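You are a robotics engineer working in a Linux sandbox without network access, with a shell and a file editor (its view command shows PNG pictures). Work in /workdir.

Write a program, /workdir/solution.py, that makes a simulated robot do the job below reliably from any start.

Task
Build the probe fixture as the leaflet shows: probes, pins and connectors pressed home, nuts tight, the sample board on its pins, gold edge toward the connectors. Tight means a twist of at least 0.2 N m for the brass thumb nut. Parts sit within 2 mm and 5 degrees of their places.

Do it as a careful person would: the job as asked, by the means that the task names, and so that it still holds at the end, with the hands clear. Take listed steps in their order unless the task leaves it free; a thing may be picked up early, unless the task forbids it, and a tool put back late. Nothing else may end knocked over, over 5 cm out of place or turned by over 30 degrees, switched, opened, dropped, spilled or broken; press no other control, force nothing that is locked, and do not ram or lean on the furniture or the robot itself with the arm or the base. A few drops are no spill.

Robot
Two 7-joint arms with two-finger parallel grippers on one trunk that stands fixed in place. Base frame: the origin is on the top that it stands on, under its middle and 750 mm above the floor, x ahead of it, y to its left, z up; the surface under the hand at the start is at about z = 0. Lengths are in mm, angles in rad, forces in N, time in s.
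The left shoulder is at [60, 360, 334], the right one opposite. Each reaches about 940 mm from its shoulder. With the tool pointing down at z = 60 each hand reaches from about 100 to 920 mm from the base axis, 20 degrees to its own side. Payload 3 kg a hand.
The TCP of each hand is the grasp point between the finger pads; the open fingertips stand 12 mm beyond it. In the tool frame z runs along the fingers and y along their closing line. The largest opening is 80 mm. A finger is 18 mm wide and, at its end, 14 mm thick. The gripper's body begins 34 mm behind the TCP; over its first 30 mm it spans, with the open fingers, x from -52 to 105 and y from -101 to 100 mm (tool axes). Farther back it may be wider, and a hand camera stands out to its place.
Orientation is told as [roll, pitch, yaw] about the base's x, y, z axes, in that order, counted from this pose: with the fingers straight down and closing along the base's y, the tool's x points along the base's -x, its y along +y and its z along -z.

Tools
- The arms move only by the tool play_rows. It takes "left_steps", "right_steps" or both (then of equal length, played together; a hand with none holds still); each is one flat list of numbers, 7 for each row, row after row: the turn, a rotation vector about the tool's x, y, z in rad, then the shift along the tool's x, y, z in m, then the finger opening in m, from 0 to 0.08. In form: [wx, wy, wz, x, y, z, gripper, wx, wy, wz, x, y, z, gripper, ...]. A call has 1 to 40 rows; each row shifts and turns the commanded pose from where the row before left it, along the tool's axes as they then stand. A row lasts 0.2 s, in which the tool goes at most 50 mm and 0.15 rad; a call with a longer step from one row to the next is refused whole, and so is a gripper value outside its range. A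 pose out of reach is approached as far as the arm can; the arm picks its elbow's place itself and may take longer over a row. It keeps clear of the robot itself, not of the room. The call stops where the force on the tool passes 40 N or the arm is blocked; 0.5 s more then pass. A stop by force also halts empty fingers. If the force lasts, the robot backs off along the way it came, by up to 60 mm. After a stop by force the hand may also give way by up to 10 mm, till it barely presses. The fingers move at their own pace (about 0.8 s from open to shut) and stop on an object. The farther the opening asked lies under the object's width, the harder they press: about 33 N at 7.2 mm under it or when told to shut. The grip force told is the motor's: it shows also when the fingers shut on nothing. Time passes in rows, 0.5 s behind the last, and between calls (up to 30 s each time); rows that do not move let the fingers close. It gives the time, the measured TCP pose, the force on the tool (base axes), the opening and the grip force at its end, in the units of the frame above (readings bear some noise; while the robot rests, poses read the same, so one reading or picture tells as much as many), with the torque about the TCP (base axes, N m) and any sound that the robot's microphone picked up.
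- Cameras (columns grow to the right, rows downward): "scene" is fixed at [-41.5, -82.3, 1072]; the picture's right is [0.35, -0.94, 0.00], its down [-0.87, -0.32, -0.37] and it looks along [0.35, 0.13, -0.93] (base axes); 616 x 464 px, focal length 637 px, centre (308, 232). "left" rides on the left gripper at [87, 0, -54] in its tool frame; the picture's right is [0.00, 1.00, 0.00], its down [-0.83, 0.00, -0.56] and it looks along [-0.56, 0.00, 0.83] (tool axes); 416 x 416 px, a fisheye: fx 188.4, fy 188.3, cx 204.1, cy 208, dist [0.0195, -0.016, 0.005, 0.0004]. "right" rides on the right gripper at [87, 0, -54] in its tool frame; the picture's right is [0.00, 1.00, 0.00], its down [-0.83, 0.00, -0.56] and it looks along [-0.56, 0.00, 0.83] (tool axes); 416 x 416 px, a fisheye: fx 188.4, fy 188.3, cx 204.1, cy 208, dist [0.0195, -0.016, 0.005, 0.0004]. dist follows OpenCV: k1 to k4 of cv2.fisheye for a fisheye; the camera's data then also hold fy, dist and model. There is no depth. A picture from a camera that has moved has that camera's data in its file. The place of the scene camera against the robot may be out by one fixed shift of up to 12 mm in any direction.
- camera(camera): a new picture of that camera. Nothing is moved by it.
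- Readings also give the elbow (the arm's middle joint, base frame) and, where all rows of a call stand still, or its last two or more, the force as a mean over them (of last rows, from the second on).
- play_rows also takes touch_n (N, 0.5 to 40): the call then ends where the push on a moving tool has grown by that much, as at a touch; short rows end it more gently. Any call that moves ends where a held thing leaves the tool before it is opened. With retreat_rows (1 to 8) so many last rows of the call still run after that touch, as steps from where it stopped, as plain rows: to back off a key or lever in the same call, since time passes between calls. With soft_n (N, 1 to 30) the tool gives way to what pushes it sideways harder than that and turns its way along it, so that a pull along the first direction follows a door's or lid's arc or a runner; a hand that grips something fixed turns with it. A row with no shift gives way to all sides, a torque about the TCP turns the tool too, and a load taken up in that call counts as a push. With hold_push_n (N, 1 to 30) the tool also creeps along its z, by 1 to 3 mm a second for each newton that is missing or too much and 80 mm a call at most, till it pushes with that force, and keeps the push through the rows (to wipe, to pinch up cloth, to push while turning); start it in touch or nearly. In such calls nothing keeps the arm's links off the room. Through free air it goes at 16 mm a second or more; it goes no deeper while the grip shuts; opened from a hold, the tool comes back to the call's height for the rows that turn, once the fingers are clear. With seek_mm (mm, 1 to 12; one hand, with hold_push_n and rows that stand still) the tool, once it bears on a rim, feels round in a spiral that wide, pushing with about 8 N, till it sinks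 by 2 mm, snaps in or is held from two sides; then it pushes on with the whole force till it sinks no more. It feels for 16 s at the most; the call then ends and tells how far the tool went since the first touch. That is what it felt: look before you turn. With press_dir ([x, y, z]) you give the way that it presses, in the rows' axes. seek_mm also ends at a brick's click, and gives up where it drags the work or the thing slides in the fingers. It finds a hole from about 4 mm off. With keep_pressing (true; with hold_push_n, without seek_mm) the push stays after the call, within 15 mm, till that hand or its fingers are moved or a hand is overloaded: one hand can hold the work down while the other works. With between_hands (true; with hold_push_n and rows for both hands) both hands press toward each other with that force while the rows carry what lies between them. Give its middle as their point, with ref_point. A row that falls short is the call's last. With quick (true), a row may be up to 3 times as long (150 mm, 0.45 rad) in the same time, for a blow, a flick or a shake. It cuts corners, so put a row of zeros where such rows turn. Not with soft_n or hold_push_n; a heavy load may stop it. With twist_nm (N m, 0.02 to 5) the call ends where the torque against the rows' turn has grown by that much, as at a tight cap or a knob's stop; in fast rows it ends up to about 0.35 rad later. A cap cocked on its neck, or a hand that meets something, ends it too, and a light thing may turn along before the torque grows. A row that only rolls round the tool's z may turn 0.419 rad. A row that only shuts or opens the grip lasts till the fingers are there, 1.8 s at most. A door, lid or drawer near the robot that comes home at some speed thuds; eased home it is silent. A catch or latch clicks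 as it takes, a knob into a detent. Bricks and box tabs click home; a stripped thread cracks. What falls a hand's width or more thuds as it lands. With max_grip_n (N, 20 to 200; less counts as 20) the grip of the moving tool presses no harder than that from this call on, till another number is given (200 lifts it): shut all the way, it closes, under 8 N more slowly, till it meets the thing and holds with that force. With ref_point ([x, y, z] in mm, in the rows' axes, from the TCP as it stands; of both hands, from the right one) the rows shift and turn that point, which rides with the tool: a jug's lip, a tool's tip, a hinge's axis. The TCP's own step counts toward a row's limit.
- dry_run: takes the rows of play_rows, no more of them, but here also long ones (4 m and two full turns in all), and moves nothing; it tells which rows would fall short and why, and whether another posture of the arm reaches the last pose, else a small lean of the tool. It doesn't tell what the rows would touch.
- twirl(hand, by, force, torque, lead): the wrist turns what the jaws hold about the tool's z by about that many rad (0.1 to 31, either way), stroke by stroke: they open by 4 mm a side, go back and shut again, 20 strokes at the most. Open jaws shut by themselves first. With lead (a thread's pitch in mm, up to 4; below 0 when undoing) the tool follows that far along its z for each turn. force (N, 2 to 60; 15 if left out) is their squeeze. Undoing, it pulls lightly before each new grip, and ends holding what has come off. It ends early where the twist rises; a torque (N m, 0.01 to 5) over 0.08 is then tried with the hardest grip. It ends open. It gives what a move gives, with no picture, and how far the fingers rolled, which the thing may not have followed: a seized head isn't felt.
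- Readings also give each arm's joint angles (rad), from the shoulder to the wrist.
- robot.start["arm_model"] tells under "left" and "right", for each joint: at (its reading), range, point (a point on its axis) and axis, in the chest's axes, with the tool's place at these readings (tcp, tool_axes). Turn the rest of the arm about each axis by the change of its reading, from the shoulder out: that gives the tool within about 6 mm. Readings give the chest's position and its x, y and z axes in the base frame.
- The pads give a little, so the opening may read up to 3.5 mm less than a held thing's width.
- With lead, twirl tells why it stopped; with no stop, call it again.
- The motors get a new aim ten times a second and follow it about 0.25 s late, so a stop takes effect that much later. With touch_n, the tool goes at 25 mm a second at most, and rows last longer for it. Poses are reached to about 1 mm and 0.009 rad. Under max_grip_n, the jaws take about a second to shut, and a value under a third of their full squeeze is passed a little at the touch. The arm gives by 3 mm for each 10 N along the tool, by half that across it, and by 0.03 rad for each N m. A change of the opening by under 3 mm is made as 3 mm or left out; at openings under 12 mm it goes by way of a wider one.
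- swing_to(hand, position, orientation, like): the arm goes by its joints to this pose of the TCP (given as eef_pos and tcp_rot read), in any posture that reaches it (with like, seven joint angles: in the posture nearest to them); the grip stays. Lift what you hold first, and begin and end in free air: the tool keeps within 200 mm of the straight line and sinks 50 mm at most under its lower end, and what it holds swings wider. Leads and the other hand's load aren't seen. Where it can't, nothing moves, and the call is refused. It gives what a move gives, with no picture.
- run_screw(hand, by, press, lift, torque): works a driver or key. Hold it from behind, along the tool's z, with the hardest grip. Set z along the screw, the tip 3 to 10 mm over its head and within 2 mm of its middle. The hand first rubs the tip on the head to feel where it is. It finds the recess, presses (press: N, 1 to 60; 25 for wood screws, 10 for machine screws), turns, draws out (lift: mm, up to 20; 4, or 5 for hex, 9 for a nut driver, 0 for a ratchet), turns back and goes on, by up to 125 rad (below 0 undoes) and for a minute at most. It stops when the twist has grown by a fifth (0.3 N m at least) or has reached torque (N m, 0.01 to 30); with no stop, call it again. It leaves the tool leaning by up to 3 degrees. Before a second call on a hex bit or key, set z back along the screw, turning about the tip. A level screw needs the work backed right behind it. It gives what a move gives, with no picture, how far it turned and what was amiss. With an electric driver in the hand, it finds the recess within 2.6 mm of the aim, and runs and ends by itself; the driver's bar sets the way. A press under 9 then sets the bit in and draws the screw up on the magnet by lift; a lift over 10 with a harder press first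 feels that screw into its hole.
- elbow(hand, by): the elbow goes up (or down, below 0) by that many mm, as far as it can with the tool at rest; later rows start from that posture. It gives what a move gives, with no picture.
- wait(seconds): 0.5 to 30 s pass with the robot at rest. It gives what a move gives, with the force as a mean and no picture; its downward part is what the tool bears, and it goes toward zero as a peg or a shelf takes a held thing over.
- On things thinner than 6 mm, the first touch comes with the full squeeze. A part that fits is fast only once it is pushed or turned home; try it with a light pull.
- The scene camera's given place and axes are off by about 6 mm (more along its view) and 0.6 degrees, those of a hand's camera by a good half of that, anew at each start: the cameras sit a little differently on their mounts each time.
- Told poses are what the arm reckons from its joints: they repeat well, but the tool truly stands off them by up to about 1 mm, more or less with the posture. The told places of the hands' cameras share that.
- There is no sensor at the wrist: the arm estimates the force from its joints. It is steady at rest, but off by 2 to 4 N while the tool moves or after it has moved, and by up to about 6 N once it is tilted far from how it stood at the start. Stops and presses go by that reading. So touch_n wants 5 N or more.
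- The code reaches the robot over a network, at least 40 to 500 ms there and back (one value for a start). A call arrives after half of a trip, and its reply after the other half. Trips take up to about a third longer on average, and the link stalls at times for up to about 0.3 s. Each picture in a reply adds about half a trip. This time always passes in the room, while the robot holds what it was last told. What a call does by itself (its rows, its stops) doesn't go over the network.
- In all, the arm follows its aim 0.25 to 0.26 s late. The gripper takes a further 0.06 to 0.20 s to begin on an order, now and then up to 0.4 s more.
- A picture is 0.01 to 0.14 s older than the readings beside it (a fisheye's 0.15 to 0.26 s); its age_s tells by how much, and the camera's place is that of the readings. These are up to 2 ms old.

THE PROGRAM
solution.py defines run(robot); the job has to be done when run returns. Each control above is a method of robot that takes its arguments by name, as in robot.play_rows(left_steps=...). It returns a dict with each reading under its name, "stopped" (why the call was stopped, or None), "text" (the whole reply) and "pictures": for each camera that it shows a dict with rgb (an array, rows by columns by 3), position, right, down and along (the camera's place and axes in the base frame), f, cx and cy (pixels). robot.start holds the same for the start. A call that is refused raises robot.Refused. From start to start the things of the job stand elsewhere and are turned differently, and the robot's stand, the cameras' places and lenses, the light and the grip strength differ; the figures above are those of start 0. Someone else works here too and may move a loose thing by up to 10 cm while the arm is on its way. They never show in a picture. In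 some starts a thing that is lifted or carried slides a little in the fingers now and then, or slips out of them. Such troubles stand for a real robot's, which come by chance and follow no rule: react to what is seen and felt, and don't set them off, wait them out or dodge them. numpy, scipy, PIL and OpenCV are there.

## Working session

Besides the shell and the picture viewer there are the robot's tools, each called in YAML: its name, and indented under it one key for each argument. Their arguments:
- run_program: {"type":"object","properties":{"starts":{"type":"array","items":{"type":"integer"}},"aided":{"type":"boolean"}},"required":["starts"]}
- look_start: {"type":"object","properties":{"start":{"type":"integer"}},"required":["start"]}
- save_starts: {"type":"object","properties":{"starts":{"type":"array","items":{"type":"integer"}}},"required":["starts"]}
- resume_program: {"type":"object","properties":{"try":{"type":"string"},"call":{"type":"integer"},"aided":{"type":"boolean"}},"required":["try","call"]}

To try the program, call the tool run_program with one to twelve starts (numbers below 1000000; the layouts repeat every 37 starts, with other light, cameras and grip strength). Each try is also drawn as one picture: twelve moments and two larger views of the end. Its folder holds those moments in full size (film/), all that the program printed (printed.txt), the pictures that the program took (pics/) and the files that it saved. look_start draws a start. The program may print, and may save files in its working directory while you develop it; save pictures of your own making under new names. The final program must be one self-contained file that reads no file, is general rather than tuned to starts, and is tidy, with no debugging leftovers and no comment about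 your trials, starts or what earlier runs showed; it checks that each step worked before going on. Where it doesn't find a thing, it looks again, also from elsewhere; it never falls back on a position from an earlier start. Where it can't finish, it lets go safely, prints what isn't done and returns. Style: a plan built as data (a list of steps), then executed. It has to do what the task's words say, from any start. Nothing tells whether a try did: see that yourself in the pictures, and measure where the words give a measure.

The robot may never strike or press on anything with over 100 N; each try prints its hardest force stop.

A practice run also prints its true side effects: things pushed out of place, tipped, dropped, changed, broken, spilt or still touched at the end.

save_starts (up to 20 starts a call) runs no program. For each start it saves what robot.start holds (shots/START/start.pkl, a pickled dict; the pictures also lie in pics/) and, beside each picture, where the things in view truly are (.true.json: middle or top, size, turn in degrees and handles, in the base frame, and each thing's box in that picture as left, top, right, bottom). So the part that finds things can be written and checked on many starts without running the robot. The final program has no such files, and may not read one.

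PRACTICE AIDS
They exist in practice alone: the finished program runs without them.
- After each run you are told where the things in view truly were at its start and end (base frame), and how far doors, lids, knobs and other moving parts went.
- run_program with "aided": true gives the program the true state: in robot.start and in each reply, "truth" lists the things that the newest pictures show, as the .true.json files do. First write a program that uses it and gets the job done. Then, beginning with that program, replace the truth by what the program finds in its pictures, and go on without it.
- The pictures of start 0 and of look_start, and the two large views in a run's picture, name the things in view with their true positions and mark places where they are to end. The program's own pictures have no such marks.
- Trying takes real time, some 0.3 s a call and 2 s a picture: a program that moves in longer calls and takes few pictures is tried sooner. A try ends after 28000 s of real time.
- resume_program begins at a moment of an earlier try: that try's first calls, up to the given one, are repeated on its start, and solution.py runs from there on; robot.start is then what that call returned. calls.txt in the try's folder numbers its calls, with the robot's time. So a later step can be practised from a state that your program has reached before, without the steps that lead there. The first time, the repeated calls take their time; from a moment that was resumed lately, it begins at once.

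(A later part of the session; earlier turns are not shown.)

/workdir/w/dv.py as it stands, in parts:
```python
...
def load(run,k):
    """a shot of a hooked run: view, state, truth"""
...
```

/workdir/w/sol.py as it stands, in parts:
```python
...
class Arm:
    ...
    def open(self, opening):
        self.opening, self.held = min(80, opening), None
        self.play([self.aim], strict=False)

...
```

```bash
cd /workdir/w && cat hook.py extra.py lg.py dv.py; ls runs ../runs 2>/dev/null | tail -30
```

```text
# ================= development hook (not part of the final program)
import pickle as _pk, time as _tm, sys as _sys, os as _os, traceback as _tb
_LOG=open('log.txt','w'); _ST={'n':0,'truth':None,'clock':0,'shots':0,'cpu':_tm.process_time()}
RESUME=None; CAP=2300
def log(*a): print(*a,file=_LOG,flush=True)
def _f(v,k=1): return '('+','.join(f'{x:.{k}f}' for x in v)+')'
def _d(t,po=None):
    po=po or t.pose; sh=t.shape; c=po((sh.cloud.min(0)+sh.cloud.max(0))/2)
    return f"{_f(c)} t{np.degrees(np.arccos(np.clip(po.R[2,2],-1,1))):.1f} y{np.degrees(po.yaw):.1f}"
_NM={'fixture base':'base','white spacer':'spacer','guide plate':'plate','green sample board':'board','locating pin':'pin','brass thumb nut':'nut'}
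def _tr(t):
    T=[u for u in _ST['truth'] or [] if t.kind and _NM.get(u['name'],u['name'])==t.kind.name]
    if not T: return ''
    u=min(T,key=lambda u:length(np.array(u['centre'])-t.middle))
    return f" TRUE {_f(u['centre'],0)} t{u['tilt']} y{u['yaw']:.0f}"
class _Proxy:
    def __init__(s,robot): s._r=robot; s.start=robot.start; s.Refused=robot.Refused
    def __getattr__(s,name):
        f=getattr(s._r,name)
        def call(**kw):
            cpu=_tm.process_time()-_ST['cpu']
            if _ST['clock']>CAP: log('CAPPED'); raise SystemExit('capped')
            try: r=f(**kw)
            except s.Refused as e: log('  REFUSED',name,e); raise
            _ST['cpu']=_tm.process_time(); _ST['n']+=1; _ST['clock']=r.get('clock',_ST['clock'])
            head=f"  #{_ST['n']} {_ST['clock']:.0f}s"+(f" cpu{cpu:.0f}" if cpu>1.5 else '')
            if name=='camera': _ST['truth']=r.get('truth'); log(head,'camera',kw['camera'],'shot',_ST['shots'])
            elif name=='dry_run':
                if 'fall short' in r['text']: log(head,'dry',r['text'][:300].replace('\n',' '))
            else:
                side='left' if 'left_steps' in kw or kw.get('hand')=='left' else 'right'; g=lambda k:r[side+'_'+k]
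                opts={k:v for k,v in kw.items() if not k.endswith('_steps') and k!='press_dir'}
                extra=[l for l in r['text'].split('\n') if 'heard' in l or 'reach' in l or 'since' in l]
                log(head,side[0],name if name!='play_rows' else f"{len(kw[side+'_steps'])//7}r",opts or '',_f(g('eef_pos')),_f(g('tcp_rot'),2),'F',_f(g('wrist_force'),0),f"Mz{g('moment')[2]:.2f} o{g('opening')} g{g('grip_force'):.0f} q7 {g('joint angles')[6]:.2f} q3 {g('joint angles')[2]:.2f}",('STOP '+r['stopped'][:60]) if r['stopped'] else '',*[e[:200] for e in extra])
            return r
        return call
def _wrap(cls,name,before=None,after=None):
    old=getattr(cls,name)
    def new(self,*a,**k):
        if before: before(self,*a,**k)
        r=old(self,*a,**k)
        if after: after(self,r,*a,**k)
        return r
    setattr(cls,name,new)
def _shot(arm,r):
    _os.makedirs('shots',exist_ok=True); job=_ST['job']
    _pk.dump(dict(side=arm.side,pic=r[0],pose=(r[1].R,r[1].p),gap=r[2],truth=_ST['truth'],n=_ST['n'],state=_state(job,False)),open(f"shots/{_ST['shots']}.pkl",'wb')); _ST['shots']+=1
_wrap(Arm,'shoot',after=_shot)
_P=lambda p:None if p is None else (p.R,p.p)
_U=lambda p:None if p is None else Pose(*p)
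def _state(job,bulky=True):
    return dict(things=[(t.kind.name,_P(t.pose),t.stance and tuple(t.stance),t.score,_P(t.seat)) for t in job.things],bulky=job.bulky if bulky else None,
      arms=[dict(aim=_P(a.aim),pose=_P(a.pose),gap=a.gap,opening=a.opening,mount=_P(a.mount),white=a.white,held=job.things.index(a.held) if a.held else None,grip=a.grip and (_P(a.grip.pose),*a.grip[1:]),shunned=[_P(p) for p in a.shunned],shoulder=a.shoulder) for a in job.arms],n=_ST['n'])
def _restore(job,S):
    job.things=[Thing(LEAFLET_STAND if n=='leaflet' else KINDS[n].shape,_U(p),KINDS[n],st and Stance(*st),sc,_U(se)) for n,p,st,sc,se in S['things']]
    if S['bulky'] is not None: job.bulky=S['bulky']
    for a,d in zip(job.arms,S['arms']):
        a.aim,a.pose,a.gap,a.opening,a.mount,a.white=_U(d['aim']),_U(d['pose']),d['gap'],d['opening'],_U(d['mount']),d['white']
        a.joints=[0]*7; a.held=None if d['held'] is None else job.things[d['held']]; a.grip=d['grip'] and Grip(_U(d['grip'][0]),*d['grip'][1:]); a.shunned=[_U(p) for p in d['shunned']]
RECHECK=False
def _do(job,step):
    _ST['job']=job; k=_ALL.index(step)
    if k==20 and RECHECK:
        for s in _ALL[16:20]:
            log(f"== STEP 99 recheck")
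            try: job.screw_on(s)
            except Mishap: pass
    pass; _os.makedirs('states',exist_ok=True); _pk.dump(_state(job),open(f'states/{k}.pkl','wb'))
    log(f"== STEP {k} {step.name} after call {_ST['n']} at {_ST['clock']:.0f}s")
_ALL=list(PLAN)
_wrap(Job,'do',before=_do)
def _hd(h):
    tool=h.pose@h.grip.pose; tilt,yaw,tw=h.arm.bearing(tool)
    return f"{h.arm.side[0]} c{h.cost:.1f} g{h.grip.cost or 0:.1f}{'SNATCH' if h.grip.cost is None else ''} w{h.grip.width} t{np.degrees(length(tilt)):.0f} z{tool.p[2]:.0f} play{h.play}"
_wrap(Job,'choose',after=lambda job,w,*a:log(f"WAY {w.cost:.1f} {w.thing.kind.name} {_d(w.thing)} | {_hd(w.pick)} | {_hd(w.place) if w.place else 'RELAY'} {'HANDOVER' if w.tool else ''}"))
_wrap(Job,'note',after=lambda job,r,t:log(f"NOTE {t.kind.name} {t.score:.2f} {_d(t)}{_tr(t)}"))
_wrap(Job,'check_hold',after=lambda job,r,arm,view:log(f"HOLD {_d(arm.held)}{_tr(arm.held)} tcp in part {_f(arm.grip.pose.p)} lean {_f(np.degrees(tilt_of(-arm.grip.pose.R[:,2]))[:2])} best {_ST.get('best',0):.2f}") or _ST.update(best=0))
for _n in ('hunt','set_down','hand_over','look_closer'): _wrap(Job,_n,before=lambda job,*a,_n=_n,**k:log('DO',_n))
_match=match
def match(thing,views,others=()):
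    s=_match(thing,views,others); fr=_sys._getframe(1); who=fr.f_code.co_name
    if who in('<genexpr>','<listcomp>'): who=fr.f_back.f_code.co_name
    if who=='check_hold': _ST['best']=max(_ST.get('best',0),s)
    elif who!='settle': log(f"   {who}: {thing.kind.name if thing.kind else ''} {s:.2f} {_d(thing)}{_tr(thing)}")
    return s
_mi=Mishap.__init__
def _mishap(self,*a): log('MISHAP',*a); _mi(self,*a)
Mishap.__init__=_mishap
_run=run
def run(robot):
    global PLAN
    robot=_Proxy(robot)
    if RESUME:
        S=_pk.load(open(f'/workdir/runs/{RESUME[0]}/states/{RESUME[1]}.pkl','rb')); PLAN=_ALL[RESUME[1]:RESUME[2]]; _ST['n']=S['n']
        robot.start={**_pk.load(open('/workdir/shots/0/start.pkl','rb')),**robot.start}
        _wrap(Job,'__init__',after=lambda job,r,*a:_restore(job,S))
    try: _run(robot)
    except Exception: log(_tb.format_exc()); raise
    log(f"END at {_ST['clock']:.0f}s, {_ST['n']} calls, {_ST['shots']} shots, cpu {_tm.process_time():.0f} mem {__import__('resource').getrusage(0).ru_maxrss//1024}")
RECHECK=True
"""lg.py run from_step [to_step] [-s]: compact log"""
import sys,re,glob
f=glob.glob(f'/workdir/runs/{sys.argv[1]}')[0]+'/log.txt'; short='-s' in sys.argv; A=[a for a in sys.argv[2:] if a!='-s']
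a=int(A[0]); b=int(A[1]) if len(A)>1 else a; on=False
for l in open(f):
    m=re.match(r'== STEP (\d+)',l)
    if m: on=a<=int(m[1])<=b
    if not on: continue
    l=l.rstrip()
    if short and l.startswith('  #') and not any(k in l for k in('seek','dry','camera','limit')): continue
    if short and 'check_base' in l: continue
    l=re.sub(r'STOP stopped in row \d+ \(\w+ hand\): the force on the tool changed.*?(?= the |$)','TOUCH',l)
    l=re.sub(r'STOP stopped in row \d+ \(\w+ hand\): ','STOP ',l); l=re.sub(r'the \w+ tool went since the first touch','went',l)
    l=re.sub(r"[{}']",'',l).replace('hold_push_n','push').replace('it sank and bears again, or is','sank').replace('-0.00','0').replace('0.00','0').replace('camera ','')
    l=re.sub(r' q3 \S+','',l) if '-q' not in sys.argv and 'swing' not in l else l
    print(l[:220])
import sys,glob,pickle; sys.path.insert(0,'/workdir/w')
from sol import *
import sol
def shots(run): return pickle.load(open(glob.glob(f'/workdir/runs/{run}')[0]+'/shots.pkl','rb'))
def toolpose(read,h):
    r=read[h+'_tcp_rot']; return Pose(tool_axes(r[2],r[1],r[0]),read[h+'_eef_pos'])
RUNS=[f'013_start{i}' for i in (1,2,3,6,8,9,12,17,20,24,26,28)]
def overlay(view,items,centre=None,size=60,scale=6,others=(),label=''):
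    """upright crop with the traced edges"""
    if centre is None: c=np.array([208,208.]); size=208
    else: c=np.round(view.project(np.array(centre,float)))
    M=np.array([[-scale,0,(c[0]+size)*scale],[0,-scale,(c[1]+size)*scale]],float)
    im=cv2.warpAffine(np.uint8(view.rgb[:,:,::-1]),M,(int(2*size*scale),int(2*size*scale)),flags=cv2.INTER_CUBIC)
    for k,(sh,po) in enumerate(items):
        _,px,n,_=trace(view,sh,po,others)
        for p,nn in zip(px,n):
            t=np.array([-nn[1],nn[0]])*2.0/scale
            a=M@[*(p-t),1]; b=M@[*(p+t),1]
            cv2.line(im,tuple(int(v*8) for v in a),tuple(int(v*8) for v in b),(255,0,255),1,cv2.LINE_AA,3)
    cv2.putText(im,label,(3,14),0,0.5,(0,255,255),1)
    return im
def montage(ims,cols,out='/workdir/w/m.png'):
    h=max(i.shape[0] for i in ims); w=max(i.shape[1] for i in ims)
    M=np.zeros(((len(ims)+cols-1)//cols*h,cols*w,3),np.uint8)
    for k,i in enumerate(ims):
        r,c=divmod(k,cols); M[r*h:r*h+i.shape[0],c*w:c*w+i.shape[1]]=i
    cv2.imwrite(out,M)

def hand_shape(o):
    f=[block(20,14,-8,12,None,0,s*(o/2+7)) for s in(-1,1)]+[block(20,18,-20,-8,None,0,s*(o/2+14)) for s in(-1,1)]+[block(20,26,-34,-20,None,0,s*(o/2+17)) for s in(-1,1)]
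    return Shape(block(44,204,-110,-34),*f,step=50)
NOM=Pose(Rotation.from_matrix(np.array([[0,1,0],[-.8271,0,-.562],[-.562,0,.8271]]).T).as_matrix(),[86.55,0,-53.35])
def mount(e): return NOM.turned(np.array(e[:3]),NOM.p)+np.array(e[3:6])
def pts_of(view,shape,pose):
    P,D,F=shape.outline(pose.inverse()(view.eye.p)[None]); return pose(P[0]),D[0]@pose.R.T,F[0]
def ba(build,x0,sig,windows=(5,4,3,2,1.5,1,1,1),verbose=False,eps=None):
    """build(x)-> list of (view,shape,pose,others); views' eye set by build (copy)"""
    x=np.array(x0,float); sig=np.array(sig,float)
    for w in windows:
        items=build(x); C=[]
        for v,sh,po,oth in items:
            P,D,F=pts_of(v,sh,po); px=v.project(P); al=v.project(P+D)-px
            k=F&unhidden(v,P,[Thing(sh,po),*oth])&(length(al)>.25*188/length(P-v.eye.p))
            n=unit(al[k])[:,::-1]*[-1,1]
            if k.sum()==0: C.append((k,px[k],n,np.zeros(0),np.zeros(0))); continue
            o,c=edge_offsets(v,px[k],n,w); C.append((k,px[k],n,o,c/(1+(o/(.6*w))**2)/w**2*4))
        J=[]
        for i in range(len(x)):
            d=np.zeros(len(x)); h=min(sig[i]*.3,.2); d[i]=h; col=[]
            if h==0: J.append(np.zeros(sum(len(c[3]) for c in C))); continue
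            for (v,sh,po,_),(k,px,n,o,c) in zip(build(x+d),C):
                P=pts_of(v,sh,po)[0]
                col.append(((v.project(P[k])-px)*n).sum(-1)/h*sig[i] if len(P)==len(k) else np.zeros(k.sum()))
            J.append(np.concatenate(col))
        J=np.array(J).T; o=np.concatenate([c[3] for c in C]); W=np.concatenate([c[4] for c in C])
        H=J.T@(J*W[:,None])+np.eye(len(x))
        x=x+sig*np.linalg.solve(H,J.T@(W*o)-(x-x0)/np.where(sig>0,sig,1))
        if verbose: print(w,len(o),np.sqrt((W*o*o).sum()/W.sum()).round(3),np.round(x,3))
    return x,np.sqrt((W*o*o).sum()/W.sum()),np.sqrt(np.diag(np.linalg.inv(H)))*sig
import copy
def views_of(S,idx,M=NOM):
    out=[]
    for i in idx:
        s=S[i]; T=toolpose(s['read'],s['cam']); v=View(s['pic'],T@M[s['cam']][0],M[s['cam']][1]) if isinstance(M,dict) else View(s['pic'],T@M); v.T=T; v.cam=s['cam']
        v.cover(hand_shape(s['read'][s['cam']+'_opening']),T,grow=1.5 if isinstance(M,dict) else 6); out.append(v)
    return out
def re_eye(v,M,k=1):
    v.lines(0); u=copy.copy(v); u.eye=v.T@M; u.focal=v.focal*np.float32(k); return u
def flat(x,y,z,yaw): return Pose(turn(Z*yaw),[x,y,z])
_cache={}
def calib(run):
    import os
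    f=f'/workdir/w/cal_{run}.pkl'
    if os.path.exists(f): return {h:(Pose(*v[:2]),v[2]) for h,v in pickle.load(open(f,'rb')).items()}
    S=shots(run); M={}
    for h in('left','right'):
        P=[s['pic'] for s in S if s['cam']==h and s['read'][h+'_opening']>79.5][:6]
        if P: M[h]=calibrate(P)
    pickle.dump({h:(m.R,m.p,w) for h,(m,w) in M.items()},open(f,'wb')); return M
def truth(run):
    S=shots(run); T={}
    for s in S:
        for t in s['truth'] or []: T[(t['name'],tuple(t['centre']))]=t
    return list(T.values())

NAMES={'fixture base':'base','white spacer':'spacer','guide plate':'plate','green sample board':'board','locating pin':'pin','brass thumb nut':'nut'}
def descr(sh,po):
    c=po((sh.cloud.min(0)+sh.cloud.max(0))/2)
    return f"({c[0]:.1f},{c[1]:.1f},{c[2]:.1f}) tilt {np.degrees(np.arccos(np.clip(po.R[2,2],-1,1))):.0f} yaw {np.degrees(po.yaw):.0f}"
def load(run,k):
    """a shot of a hooked run: view, state, truth"""
    import types
    s=pickle.load(open(glob.glob(f'/workdir/runs/{run}')[0]+f'/shots/{k}.pkl','rb')); U=lambda p:None if p is None else Pose(*p)
    d=s['state']['arms'][s['side']=='left']; tool=U(s['pose'])
    v=View(s['pic'],tool@U(d['mount']),d['white'] if d['white'] is not None else (190,)*3); v.cover(hand(s['gap'],s['gap']),tool,grow=0.5); v.T=tool
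    things=[Thing(LEAFLET_STAND if n=='leaflet' else KINDS[n].shape,U(p),KINDS[n],st and Stance(*st),sc,U(se)) for n,p,st,sc,se in s['state']['things']]
    return types.SimpleNamespace(view=v,tool=tool,things=things,held=None if d['held'] is None else things[d['held']],grip=d['grip'] and Grip(U(d['grip'][0]),*d['grip'][1:]),truth=s['truth'],gap=s['gap'],n=s['n'],side=s['side'],mount=U(d['mount']),pic=s['pic'])
019_start3
020_start0
021_start0
022_start0
023_start0
024_start10
024_start12
024_start2
024_start20
024_start24
024_start26
024_start3
024_start5
024_start6
024_start7
024_start8
024_start9
025_start0
026_start10
026_start12
026_start2
026_start20
026_start23
026_start24
026_start26
026_start3
026_start5
026_start6
026_start8
026_start9
```

```bash
cd /workdir/w && python3 lg.py 026_start2 19 19 -s | head -60 | cut -c1-200
```

```text
== STEP 19 the nut at (-86, 58) after call 666 at 1460s
WAY 1.7 nut (361.8,-151.9,15.8) t0.0 y51.0 | r c0.7 g0.0 w25 t0 z24 play13 | r c0.9 g0.0 w25 t0 z85 play7
  #669 1465s right shot 99
   grasp: nut 0.10 (362.3,-151.1,16.0) t0.3 y126.0
MISHAP the nut isnt where it was
DO hunt
  #672 1468s right shot 100
  #675 1474s right shot 101
DO look_closer
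  #678 1480s right shot 102
  #681 1488s right shot 103
NOTE nut 0.50 (361.8,-151.0,15.7) t0.0 y-20.8
WAY 1.3 nut (361.8,-151.0,15.7) t0.0 y-20.8 | r c0.4 g0.0 w25 t0 z24 play13 | r c0.9 g0.0 w25 t0 z85 play7
  #684 1496s right shot 104
   grasp: nut 0.10 (361.9,-151.3,15.9) t0.3 y-66.1
MISHAP the nut isnt where it was
DO hunt
  #691 1512s right shot 105
  #696 1522s right shot 106
NOTE nut 0.68 (362.3,-151.6,16.1) t0.0 y-9.4
WAY 1.6 nut (362.3,-151.6,16.1) t0.0 y-9.4 | r c0.7 g0.0 w25 t0 z24 play13 | r c0.9 g0.0 w25 t0 z85 play7
  #699 1527s right shot 107
   grasp: nut 0.13 (362.6,-151.4,16.3) t0.2 y125.6
MISHAP the nut isnt where it was
DO hunt
  #702 1530s right shot 108
  #705 1536s right shot 109
DO look_closer
  #708 1541s right shot 110
  #711 1550s right shot 111
NOTE nut 0.53 (361.9,-151.0,15.6) t0.0 y-15.1
WAY 1.4 nut (361.9,-151.0,15.6) t0.0 y-15.1 | r c0.5 g0.0 w25 t0 z23 play13 | r c0.9 g0.0 w25 t0 z85 play7
  #714 1558s right shot 112
   grasp: nut 0.09 (362.3,-150.9,15.8) t0.3 y-60.0
MISHAP the nut isnt where it was
DO hunt
  #717 1562s right shot 113
  #720 1567s right shot 114
DO look_closer
  #723 1573s right shot 115
  #726 1582s right shot 116
NOTE nut 0.50 (362.1,-151.0,15.6) t0.0 y-22.0
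WAY 1.4 nut (362.1,-151.0,15.6) t0.0 y-22.0 | r c0.4 g0.0 w25 t0 z23 play13 | r c0.9 g0.0 w25 t0 z85 play7
  #729 1588s right shot 117
   grasp: nut 0.10 (362.4,-151.0,15.8) t0.3 y-67.0
MISHAP the nut isnt where it was
DO hunt
  #734 1602s right shot 118
  #737 1607s right shot 119
NOTE nut 0.67 (361.9,-151.4,15.9) t0.0 y-5.0
WAY 1.3 nut (361.9,-151.4,15.9) t0.0 y-5.0 | r c0.4 g0.0 w25 t0 z24 play13 | r c0.9 g0.0 w25 t0 z85 play7
  #740 1612s right shot 120
   grasp: nut 0.11 (362.5,-151.5,16.0) t0.3 y-65.2
MISHAP the nut isnt where it was
DO hunt
  #743 1616s right shot 121
  #746 1622s right shot 122
DO look_closer
  #749 1628s right shot 123
  #754 1639s right shot 124
```

```bash
cd /workdir/w && for r in 3 6 9 12 20; do echo "--- $r"; python3 lg.py 026_start$r 99 99 | grep -E "STEP|twist|MISHAP" | cut -c1-150 | head -24; done | head -70
```

```text
--- 3
== STEP 99 recheck
  #760 2057s r 9r twist_nm: 0.3 (394.9,89.1,85.0) (0,0,2.98) F (3,-2,2) Mz-0.12 o24.9 g38 q7 -2.15 STOP the torque grew by the amount
  #763 2063s r 7r twist_nm: 0.23 (393.8,88.9,85.3) (0,0,-2.91) F (1,-2,-1) Mz-0.17 o25.1 g38 q7 -2.51 STOP the torque grew by the amount
  #766 2068s r 7r twist_nm: 0.23 (394.3,88.9,85.3) (0,0,-2.90) F (1,-2,0) Mz-0.11 o25.1 g38 q7 -2.51 STOP the torque grew by the amount
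== STEP 99 recheck
  #778 2092s r 9r twist_nm: 0.3 (205.8,84.5,84.4) (0,0,-2.74) F (1,-1,1) Mz0.21 o24.5 g38 q7 -2.30 STOP the torque grew by the amount
  #781 2097s r 7r twist_nm: 0.23 (207.6,85.0,84.2) (0,0,-2.67) F (2,-2,0) Mz-0.03 o24.5 g38 q7 -2.37 STOP the torque grew by the amount
  #784 2102s r 7r twist_nm: 0.23 (206.2,84.5,84.3) (0,-0.01,-2.66) F (-1,-0,0) Mz-0.11 o24.5 g38 q7 -2.37 STOP the torque grew by the amount
== STEP 99 recheck
  #796 2126s r 9r twist_nm: 0.3 (236.3,155.2,84.6) (0,0,-2.70) F (2,-1,0) Mz-0.09 o24.5 g38 q7 -2.34 STOP the torque grew by the amount
  #799 2131s r 7r twist_nm: 0.23 (236.1,154.9,85.2) (0,0,-2.67) F (1,-1,1) Mz-0.33 o24.5 g38 q7 -2.37 STOP the torque grew by the amount
  #802 2137s r 7r twist_nm: 0.23 (235.8,154.7,84.6) (0,0,-2.69) F (-0,-2,0) Mz-0.03 o24.5 g39 q7 -2.33 STOP the torque grew by the amount
== STEP 99 recheck
  #814 2160s r 9r twist_nm: 0.3 (365.8,18.6,85.1) (0,0,-2.94) F (1,-2,1) Mz0.14 o24.7 g38 q7 -2.53 STOP the torque grew by the amount
  #817 2166s r 7r twist_nm: 0.23 (365.0,18.5,84.8) (0,0,-2.90) F (1,-2,0) Mz0 o24.5 g38 q7 -2.56 STOP the torque grew by the amount
  #820 2171s r 7r twist_nm: 0.23 (365.2,18.5,84.7) (0,0,-2.90) F (-1,-3,0) Mz0.05 o24.5 g37 q7 -2.55 STOP the torque grew by the amount
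--- 6
== STEP 99 recheck
  #690 1659s r 9r twist_nm: 0.3 (386.9,188.3,85.3) (0,0,3.11) F (1,2,-1) Mz0.17 o24.8 g33 q7 -2.01 STOP the torque grew by the amount
  #693 1664s r 7r twist_nm: 0.23 (386.8,188.3,85.1) (0,-0.01,-3.12) F (0,2,-0) Mz-0.23 o24.6 g33 q7 -2.05 STOP the torque grew by the amount
  #696 1670s r 7r twist_nm: 0.23 (387.2,188.2,85.0) (0,0,3.12) F (-0,1,-1) Mz0.04 o24.6 g33 q7 -2.00 STOP the torque grew by the amount
== STEP 99 recheck
  #708 1691s r 9r twist_nm: 0.3 (204.1,139.5,84.3) (0,0,-3.00) F (-4,1,-0) Mz0.07 o24.8 g33 q7 -1.86 STOP the torque grew by the amount
  #711 1698s r 7r twist_nm: 0.23 (206.2,139.6,84.2) (0,-0.01,3.06) F (-0,3,-0) Mz0.11 o24.8 g33 q7 -1.69
  #714 1704s r 9r twist_nm: 0.3 (206.5,139.6,84.0) (0,-0.01,-2.99) F (2,0,-1) Mz0.05 o24.8 g33 q7 -1.89 STOP the torque grew by the amount
  #717 1710s r 7r twist_nm: 0.23 (204.4,139.1,84.6) (0.01,0,-2.83) F (-1,-0,2) Mz0.01 o24.8 g33 q7 -2.00 STOP the torque grew by the amount
  #720 1715s r 7r twist_nm: 0.23 (205.8,139.6,84.1) (0,0,-2.79) F (-1,-2,3) Mz-0.23 o24.6 g33 q7 -2.04 STOP the torque grew by the amount
== STEP 99 recheck
  #732 1737s r 6r twist_nm: 0.3 (217.3,215.4,84.5) (0,0,1.45) F (-2,-0,-1) Mz-0.10 o24.8 g33 q7 -0.20 STOP the torque grew by the amount
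  #735 1743s r 7r twist_nm: 0.23 (217.5,214.5,84.3) (0,0,-2.90) F (-0,-3,2) Mz0.04 o25.2 g33 q7 -1.90 STOP the torque grew by the amount
  #738 1749s r 7r twist_nm: 0.23 (216.9,214.3,84.2) (0,0,3.06) F (-0,1,-1) Mz-0.03 o24.8 g33 q7 -1.61 STOP the torque grew by the amount
== STEP 99 recheck
  #750 1770s r 9r twist_nm: 0.3 (374.1,113.2,84.6) (0.01,-0.01,3.06) F (-2,-1,0) Mz0.04 o24.8 g33 q7 -1.97 STOP the torque grew by the amount
  #753 1775s r 7r twist_nm: 0.23 (376.6,113.3,84.9) (0,0,-3.07) F (2,0,0) Mz-0.02 o24.6 g33 q7 -2.10 STOP the torque grew by the amount
  #756 1780s r 7r twist_nm: 0.23 (374.2,113.2,85.5) (0,0,3.14) F (-1,-0,-0) Mz0.02 o24.8 g33 q7 -2.02 STOP the torque grew by the amount
--- 9
== STEP 99 recheck
  #770 2079s r 9r twist_nm: 0.3 (297.6,200.5,84.9) (0,0,0.47) F (-0,1,2) Mz0.16 o24.8 g28 q7 0.60
  #773 2086s r 9r twist_nm: 0.3 (296.7,200.2,85.4) (0,0,-2.73) F (-2,0,2) Mz0.05 o25.1 g28 q7 -2.12 STOP the torque grew by the amount
  #776 2091s r 7r twist_nm: 0.23 (297.4,200.5,85.7) (0,0,-2.65) F (-1,2,2) Mz-0.12 o24.8 g28 q7 -2.19 STOP the torque grew by the amount
  #779 2096s r 7r twist_nm: 0.23 (297.5,200.3,85.5) (0,0,-2.66) F (0,2,1) Mz-0.12 o24.8 g28 q7 -2.18 STOP the torque grew by the amount
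== STEP 99 recheck
  #791 2119s r 9r twist_nm: 0.3 (373.4,28.0,85.7) (0,0,-3.06) F (1,2,2) Mz-0.03 o25.1 g28 q7 -2.15 STOP the torque grew by the amount
  #794 2124s r 7r twist_nm: 0.23 (371.8,27.9,86.0) (0,0,-2.92) F (-0,2,-1) Mz0.09 o24.8 g28 q7 -2.26 STOP the torque grew by the amount
  #797 2133s r 7r twist_nm: 0.23 (372.1,27.9,85.4) (0,0,-2.92) F (-0,3,0) Mz0.04 o24.8 g28 q7 -2.26 STOP the torque grew by the amount
== STEP 99 recheck
  #809 2157s r 9r twist_nm: 0.3 (296.9,27.7,85.5) (0,0,2.57) F (0,-1,1) Mz-0.01 o25.1 g28 q7 -1.41 STOP the torque grew by the amount
  #812 2164s r 7r twist_nm: 0.23 (295.5,27.9,85.2) (0,0.01,-3.11) F (-2,1,1) Mz-0.17 o24.8 g28 q7 -1.94 STOP the torque grew by the amount
  #815 2170s r 7r twist_nm: 0.23 (295.6,27.9,85.3) (0,0,-3.09) F (-3,3,2) Mz-0.22 o24.8 g28 q7 -1.97 STOP the torque grew by the amount
== STEP 99 recheck
  #827 2193s r 9r twist_nm: 0.3 (373.5,200.0,85.4) (0,0,-3.00) F (-1,0,1) Mz-0.15 o25.1 g28 q7 -2.00 STOP the torque grew by the amount
  #830 2198s r 7r twist_nm: 0.23 (372.3,199.9,84.9) (0,0,-2.92) F (-1,3,0) Mz0.06 o24.8 g28 q7 -2.06 STOP the torque grew by the amount
  #833 2203s r 7r twist_nm: 0.23 (372.6,200.0,85.2) (0,0,-2.93) F (2,6,-2) Mz0.05 o24.8 g28 q7 -2.05 STOP the torque grew by the amount
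--- 12
== STEP 99 recheck
  #742 1806s r 9r twist_nm: 0.3 (392.0,24.6,85.0) (0,0,-0.05) F (2,-5,-0) Mz0.23 o25.2 g26 q7 0.44
  #745 1816s r 9r twist_nm: 0.3 (391.6,24.4,85.3) (0,0,-0.05) F (0,-6,0) Mz0.26 o25.2 g26 q7 0.44
  #748 1824s r 9r twist_nm: 0.3 (389.5,25.7,85.2) (0,0,2.13) F (-0,-2,-0) Mz0.32 o24.9 g26 q7 -1.47 STOP the torque grew by the amount
  #751 1832s r 7r twist_nm: 0.23 (391.7,23.4,84.8) (0,0,2.66) F (0,-2,-0) Mz0.29 o24.6 g26 q7 -1.94 STOP the torque grew by the amount
  #754 1838s r 7r twist_nm: 0.23 (392.0,24.0,85.1) (0,0,3.14) F (-1,-2,-0) Mz0.23 o24.9 g26 q7 -2.34 STOP the torque grew by the amount
== STEP 99 recheck
  #766 1861s r 9r twist_nm: 0.3 (289.7,183.9,85.6) (0,0,1.75) F (0,-1,-1) Mz0.14 o25.2 g25 q7 -0.80 STOP the torque grew by the amount
  #769 1868s r 7r twist_nm: 0.23 (289.7,183.1,84.7) (-0.01,0,-2.90) F (2,2,-1) Mz0.15 o24.6 g26 q7 -2.24 STOP the torque grew by the amount
  #772 1873s r 7r twist_nm: 0.23 (289.6,183.1,85.2) (0,0,-2.83) F (1,1,-1) Mz0.02 o24.6 g26 q7 -2.29 STOP the torque grew by the amount
== STEP 99 recheck
  #784 1896s r 9r twist_nm: 0.3 (365.4,194.5,85.2) (0,-0.01,0.22) F (2,-3,-0) Mz0.19 o24.6 g26 q7 0.47
  #787 1902s r 9r twist_nm: 0.3 (364.8,194.4,85.4) (0,0,-2.94) F (1,-4,1) Mz0.30 o25.2 g26 q7 -2.30 STOP the torque grew by the amount
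  #790 1908s r 7r twist_nm: 0.23 (365.8,194.6,85.5) (0,-0.01,-2.91) F (-0,-2,-1) Mz0.04 o24.9 g26 q7 -2.33 STOP the torque grew by the amount
  #793 1912s r 7r twist_nm: 0.23 (365.6,194.5,85.3) (0,0,-2.89) F (2,-2,-1) Mz0.14 o24.9 g26 q7 -2.33 STOP the torque grew by the amount
```

```bash
cd /workdir/w && ls ../runs/026_start12; python3 lg.py 026_start12 99 99 | head -32 | cut -c1-170; python3 lg.py 026_start12 16 16 | tail -32 | cut -c1-170
```

```text
calls.txt
film
film.png
log.txt
pics
printed.txt
shots
solution.py
states
== STEP 99 recheck
  #737 1797s r 10r  (390.8,25.9,115.2) (0,-0.01,-3.13) F (1,-0,-1) Mz0.07 o35.3 g0 q7 -2.37
  #738 1797s right shot 110
   check_base: base 0.55 (360.1,106.8,41.8) t0.0 y99.1 TRUE (360,107,40) t0 y99
  #739 1800s r 4r touch_n: 6 (392.0,25.5,85.6) (0,-0.01,-3.13) F (1,-1,-1) Mz0.22 o35.3 g0 q7 -2.40
  #740 1802s r 4r  (392.0,25.6,85.7) (0,-0.01,-3.13) F (1,-1,-1) Mz0.23 o35.3 g0 q7 -2.40
  #741 1803s r 1r  (390.8,24.8,85.5) (0,0,-3.13) F (-2,-4,-0) Mz0.23 o25.2 g26 q7 -2.38
  #742 1806s r 9r twist_nm: 0.3 (392.0,24.6,85.0) (0,0,-0.05) F (2,-5,-0) Mz0.23 o25.2 g26 q7 0.44
  #743 1811s r 11r  (390.8,25.8,85.1) (0,0,-3.13) F (-0,-2,-2) Mz0.03 o35.3 g0 q7 -2.40
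  #744 1812s r 1r  (391.1,24.6,85.0) (0,0,-3.13) F (1,-4,-1) Mz0.15 o24.9 g26 q7 -2.40
  #745 1816s r 9r twist_nm: 0.3 (391.6,24.4,85.3) (0,0,-0.05) F (0,-6,0) Mz0.26 o25.2 g26 q7 0.44
  #746 1820s r 11r  (391.2,25.6,85.2) (0,0,-3.13) F (-0,-2,-0) Mz0 o35.0 g0 q7 -2.39
  #747 1822s r 1r  (390.9,24.4,84.7) (0,0,-3.13) F (-0,-4,-0) Mz0.05 o24.9 g26 q7 -2.39
  #748 1824s r 9r twist_nm: 0.3 (389.5,25.7,85.2) (0,0,2.13) F (-0,-2,-0) Mz0.32 o24.9 g26 q7 -1.47 STOP the torque grew by the amount
  #749 1827s r 11r  (391.1,24.4,84.9) (0,0,3.13) F (0,-1,-0) Mz0.11 o34.7 g0 q7 -2.37
  #750 1829s r 1r  (391.1,24.2,84.8) (0,0,3.14) F (1,-1,-0) Mz0.14 o24.9 g26 q7 -2.37
  #751 1832s r 7r twist_nm: 0.23 (391.7,23.4,84.8) (0,0,2.66) F (0,-2,-0) Mz0.29 o24.6 g26 q7 -1.94 STOP the torque grew by the amount
  #752 1835s r 11r  (391.5,25.2,85.8) (0,0,3.14) F (0,-1,-1) Mz0.15 o34.7 g0 q7 -2.35
  #753 1837s r 1r  (391.6,24.0,85.1) (0,0,3.14) F (-0,-5,1) Mz0.18 o24.9 g26 q7 -2.35
  #754 1838s r 7r twist_nm: 0.23 (392.0,24.0,85.1) (0,0,3.14) F (-1,-2,-0) Mz0.23 o24.9 g26 q7 -2.34 STOP the torque grew by the amount
  #755 1840s r 4r  (391.2,25.2,85.1) (0,0,3.14) F (-0,-1,-0) Mz0.17 o35.0 g0 q7 -2.34
  #756 1841s r 1r  (391.3,24.1,85.3) (0,-0.01,3.14) F (0,-4,-0) Mz0.14 o24.9 g26 q7 -2.35
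  #757 1844s r 7r  (390.6,24.1,85.0) (0.01,0,2.55) F (-2,-4,2) Mz0.34 o25.2 g26 q7 -1.80
  #758 1846s r 1r  (390.6,24.1,85.0) (0.01,0,2.55) F (0,-1,-0) Mz0.20 o32.2 g0 q7 -1.80
  #759 1847s r 4r  (390.6,24.7,135.6) (0,0,2.54) F (0,-1,-0) Mz0.11 o32.2 g0 q7 -1.75
== STEP 99 recheck
  #761 1852s r 16r  (289.5,183.1,115.5) (0,0,-2.62) F (-0,-0,-1) Mz0.28 o35.0 g0 q7 -2.48
  #762 1852s right shot 111
   check_base: base 0.55 (361.0,107.2,41.7) t0.0 y99.1 TRUE (360,106,40) t0 y98
  #763 1855s r 5r touch_n: 6 (289.4,183.4,86.0) (0,0,-2.62) F (1,-1,-1) Mz0.13 o35.0 g0 q7 -2.49
  #764 1857s r 4r  (289.5,183.4,86.1) (0,0,-2.62) F (2,-1,-1) Mz0.13 o35.0 g0 q7 -2.49
  #765 1858s r 1r  (290.5,183.4,86.0) (0,0,-2.62) F (1,-2,-0) Mz0.06 o25.2 g26 q7 -2.50
  #471 1114s l 11r  (391.9,24.5,88.6) (0,0,0) F (1,-0,-4) Mz0.10 o35.0 g0 q7 0.75
  #472 1116s l 1r  (391.9,24.4,88.6) (0,0,0) F (2,-1,-4) Mz0.08 o24.9 g26 q7 0.75
  #473 1119s l 9r twist_nm: 0.3 (391.2,24.8,88.2) (0,0,3.08) F (1,-1,-3) Mz0.04 o24.9 g26 q7 -2.18
  #474 1123s l 11r  (391.7,24.9,88.1) (0,0,0.01) F (1,-1,-2) Mz0.07 o35.0 g0 q7 0.75
  #475 1125s l 1r  (391.7,24.8,88.1) (0,0,0) F (1,-2,-2) Mz0.11 o24.6 g26 q7 0.75
  #476 1127s l 9r twist_nm: 0.3 (391.5,24.7,87.3) (0,0,3.08) F (0,-0,-1) Mz0.03 o24.6 g26 q7 -2.20
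  #477 1131s l 11r  (392.0,24.6,87.3) (0,0,0) F (2,-1,-2) Mz-0.02 o34.7 g0 q7 0.75
  #478 1133s l 1r  (392.1,24.4,87.4) (0,0,0) F (2,-2,-2) Mz-0.04 o24.6 g25 q7 0.74
  #479 1135s l 9r twist_nm: 0.3 (391.0,24.5,86.6) (0,0,3.08) F (0,0,-3) Mz0.11 o24.6 g26 q7 -2.19
  #480 1139s l 11r  (391.9,24.6,86.5) (0,0,0) F (1,-0,-4) Mz-0.02 o34.7 g0 q7 0.73
  #481 1140s l 1r  (391.9,24.3,86.6) (0,0,0) F (-0,-0,-2) Mz-0.01 o24.9 g26 q7 0.73
  #482 1143s l 9r twist_nm: 0.3 (391.5,24.4,86.0) (0,0,3.08) F (1,1,-2) Mz0.03 o24.6 g26 q7 -2.19
  #483 1147s l 11r  (391.2,24.5,85.8) (0,0,0) F (1,-1,-3) Mz0.02 o34.7 g0 q7 0.73
  #484 1148s l 1r  (391.2,24.5,85.8) (0,0,0) F (2,-1,-3) Mz0.02 o24.9 g26 q7 0.72
  #485 1151s l 9r twist_nm: 0.3 (391.9,24.5,85.3) (0,0,3.08) F (-0,2,-2) Mz0.01 o24.6 g26 q7 -2.19
  #486 1154s l 11r  (391.8,24.6,85.3) (0,0,0) F (0,-1,-4) Mz0.01 o34.7 g0 q7 0.72
  #487 1156s l 1r  (391.8,24.6,85.3) (0,0,0) F (-0,-1,-4) Mz0.02 o24.9 g26 q7 0.72
  #488 1159s l 9r twist_nm: 0.3 (391.3,24.8,84.8) (0,0,3.08) F (1,0,-1) Mz0.20 o25.2 g26 q7 -2.19
  #489 1162s l 11r  (391.9,24.3,84.9) (0,0,0) F (2,0,-2) Mz0.04 o35.3 g0 q7 0.72
  #490 1164s l 1r  (392.0,24.8,84.8) (0,0,0) F (0,0,-2) Mz0.06 o25.2 g26 q7 0.72
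  #491 1165s l 9r twist_nm: 0.3 (392.1,24.5,84.7) (0,0,-0.46) F (0,0,-2) Mz0.19 o25.2 g26 q7 0.30 STOP the torque grew by the amount
  #492 1169s l 11r  (392.2,24.2,85.7) (0,0,0) F (2,-1,-2) Mz0.01 o35.0 g0 q7 0.73
  #493 1171s l 1r  (392.2,24.7,85.0) (0,0,0) F (1,-1,-4) Mz-0.01 o25.2 g26 q7 0.73
  #494 1173s l 7r twist_nm: 0.23 (392.5,24.4,84.9) (0,0,-0.37) F (0,-1,-2) Mz0.14 o24.6 g26 q7 0.40 STOP the torque grew by the amount
  #495 1175s l 4r  (391.7,24.4,84.9) (0,0,0.01) F (1,0,-2) Mz-0.03 o34.7 g0 q7 0.74
  #496 1176s l 1r  (391.7,24.7,84.9) (0,0,0) F (1,1,-2) Mz0.04 o25.2 g26 q7 0.74
  #497 1179s l 7r twist_nm: 0.23 (391.8,24.7,84.9) (0,0,-0.37) F (2,1,-3) Mz0.06 o24.9 g26 q7 0.40 STOP the torque grew by the amount
  #498 1182s l 4r  (392.3,24.2,84.7) (0,0,0) F (1,-0,-3) Mz-0.01 o34.7 g0 q7 0.74
  #499 1183s l 1r  (392.2,24.7,84.6) (0,0,0.01) F (1,2,-3) Mz-0.09 o25.2 g26 q7 0.75
  #500 1186s l 7r  (392.2,24.4,84.7) (0,0,-0.59) F (2,-0,-3) Mz0.20 o25.2 g26 q7 0.20
  #501 1187s l 1r  (392.2,24.5,84.6) (0,0,-0.59) F (1,0,-3) Mz0.02 o32.2 g0 q7 0.20
  #502 1189s l 4r  (391.9,24.4,135.0) (0,0,-0.59) F (-0,-1,-2) Mz-0.09 o32.2 g0 q7 0.20Exception ignored on flushing sys.stdout:
BrokenPipeError: [Errno 32] Broken pipe
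```

```bash
cd /workdir/w && cat sh.py; python3 sh.py 026_start2:99:362,-151,15:50 026_start2:104:362,-151,15:50 026_start2:105:362,-151,15:50 026_start2:106:362,-151,15:50
```

```text
"""sh.py run:shot[:x,y,z[:size]] ... overlay of all known things"""
from dv import *
ims=[]
for a in sys.argv[1:]:
    a=a.split(':'); s=load(a[0],int(a[1])); T=[t for t in s.things if t.score>0]
    c=None if len(a)<3 else np.array(eval(a[2]),float); size=int(a[3]) if len(a)>3 else 80
    ims.append(overlay(s.view,[(t.shape,t.pose) for t in T if t.kind.name not in('leaflet',)] if '-n' not in a else [],c,size=size,scale=1.7 if c is None else 350/size,others=T,label=f'{a[0]} {a[1]}'))
montage(ims,2 if len(ims)<5 else 3)
```

View /workdir/w/m.png

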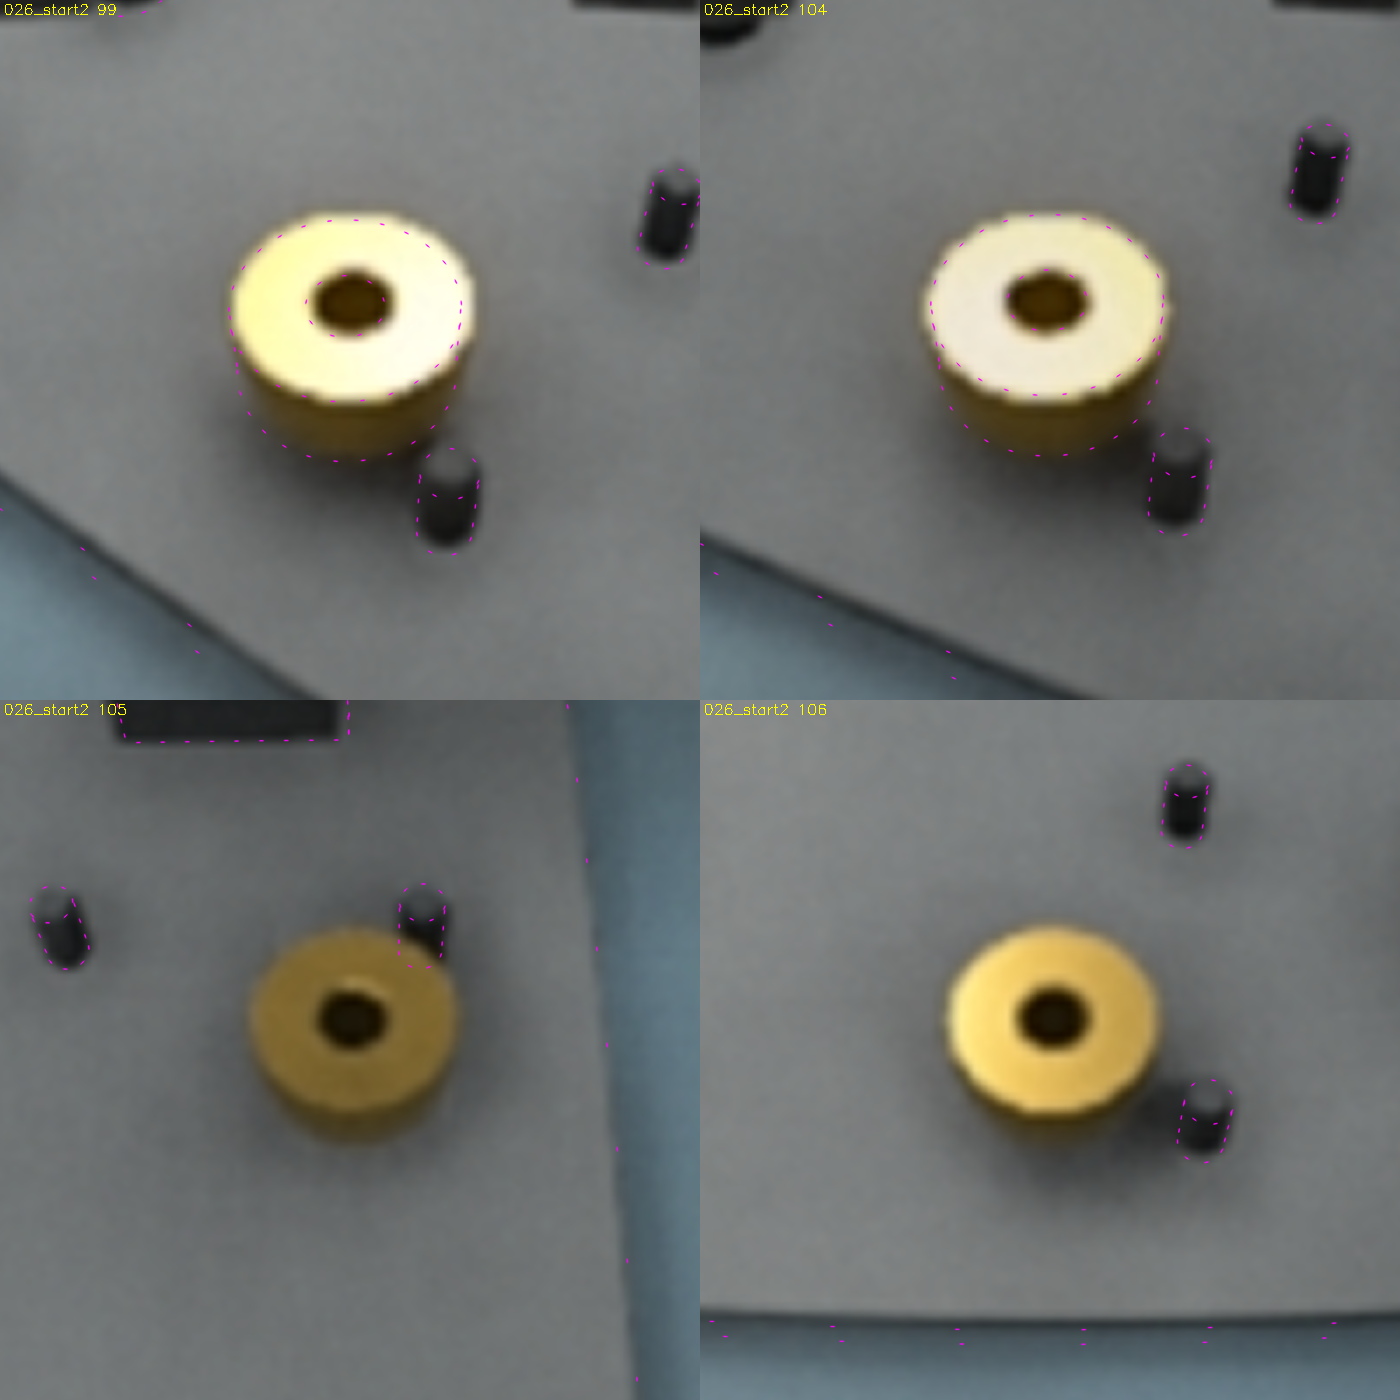

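```bash
cd /workdir/w && cat > t58.py <<'E'
import pickle,glob,sys,os
for run in sys.argv[1:]:
    d=glob.glob(f'/workdir/runs/{run}')[0]; print(run); last={}
    for k in range(len(os.listdir(d+'/shots'))):
        s=pickle.load(open(f'{d}/shots/{k}.pkl','rb'))
        T=s['truth'] or []; b=[t for t in T if t['name']=='fixture base']
        for t in T:
            if 'nut' in t['name'] and t['centre'][2]>70 and t['centre'][2]<80 and b:
                key=(round(t['centre'][0]/40),round(t['centre'][1]/40)); v=(t['centre'][2],round(t['yaw']-b[0]['yaw'],1))
                last.setdefault(key,[])
                if not last[key] or last[key][-1][1:]!=v: last[key].append((s['n'],)+v)
    for k,v in last.items(): print(' ',k,v)
print(t)
E
python3 t58.py 026_start12 026_start3 026_start6 026_start9 026_start20; grep -h "STEP 99" -A1 ../runs/026_start12/log.txt | grep '#' | cut -c1-20
```

```text
026_start12
026_start3
  (5, 2) [(626, 76.0, -282.0), (828, 76.0, -280.0)]
  (10, 2) [(626, 76.0, -192.0), (828, 76.0, -190.0)]
  (6, 4) [(689, 76.0, -191.0)]
  (9, 0) [(838, 76.0, -202.0)]
026_start6
026_start9
026_start20
{'name': 'grey connector', 'centre': [249.0, 210.0, 51.0], 'size': [44.0, 13.0, 28.0], 'yaw': -90.0, 'tilt': 0, 'foot_top_z': [37.0, 65.0]}
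  #737 1797s r 10r  
  #761 1852s r 16r  
  #779 1885s r 10r  
  #800 1925s r 12r  
```

```bash
cd /workdir/w && cat > t58.py <<'E'
import pickle,glob,sys,os
for run in sys.argv[1:]:
    d=glob.glob(f'/workdir/runs/{run}')[0]; print(run); last={}
    for k in range(len(os.listdir(d+'/shots'))):
        s=pickle.load(open(f'{d}/shots/{k}.pkl','rb'))
        T=s['truth'] or []; b=[t for t in T if t['name']=='fixture base']
        N=[(t['centre'],t['yaw']) for t in T if 'nut' in t['name'] and t['centre'][2]>70]
        if N: print(' ',k,s['n'],b and (b[0]['centre'],b[0]['yaw']),N)
E
python3 t58.py 026_start12 026_start3 026_start6 | cut -c1-250; cat ../runs/026_start12/printed.txt | tail -5; tail -3 ../runs/026_start12/calls.txt | cut -c1-300
```

```text
026_start12
026_start3
  105 626 ([308.0, 107.0, 40.0], 158.0) [([235.0, 156.0, 83.0], 167.0), ([206.0, 86.0, 76.0], -124.0), ([394.0, 91.0, 76.0], -34.0)]
  107 689 ([308.0, 107.0, 40.0], 158.0) [([235.0, 156.0, 76.0], -33.0), ([206.0, 86.0, 76.0], -124.0)]
  108 696 ([308.0, 107.0, 40.0], 158.0) [([235.0, 156.0, 76.0], -33.0), ([206.0, 86.0, 76.0], -124.0), ([394.0, 91.0, 76.0], -34.0)]
  112 756 ([308.0, 106.0, 40.0], 158.0) [([235.0, 156.0, 76.0], -33.0)]
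  116 828 ([308.0, 106.0, 40.0], 157.0) [([235.0, 156.0, 76.0], -34.0), ([206.0, 85.0, 76.0], -123.0), ([394.0, 90.0, 76.0], -33.0)]
  118 838 ([308.0, 106.0, 40.0], 157.0) [([235.0, 156.0, 76.0], -34.0), ([206.0, 85.0, 76.0], -123.0), ([394.0, 90.0, 76.0], -33.0), ([365.0, 19.0, 76.0], -45.0)]
  119 843 ([308.0, 106.0, 40.0], 157.0) [([235.0, 156.0, 76.0], -34.0), ([206.0, 85.0, 76.0], -123.0), ([394.0, 90.0, 76.0], -33.0), ([365.0, 19.0, 76.0], -45.0)]
026_start6
the plate at (0, 20): the plate slipped out of the fingers.
the plate at (0, 20): the plate slipped out of the fingers.
The fixture is built.
846 2024.1 s camera
847 2025.0 s dry_run
848 2032.4 s play_rows
```

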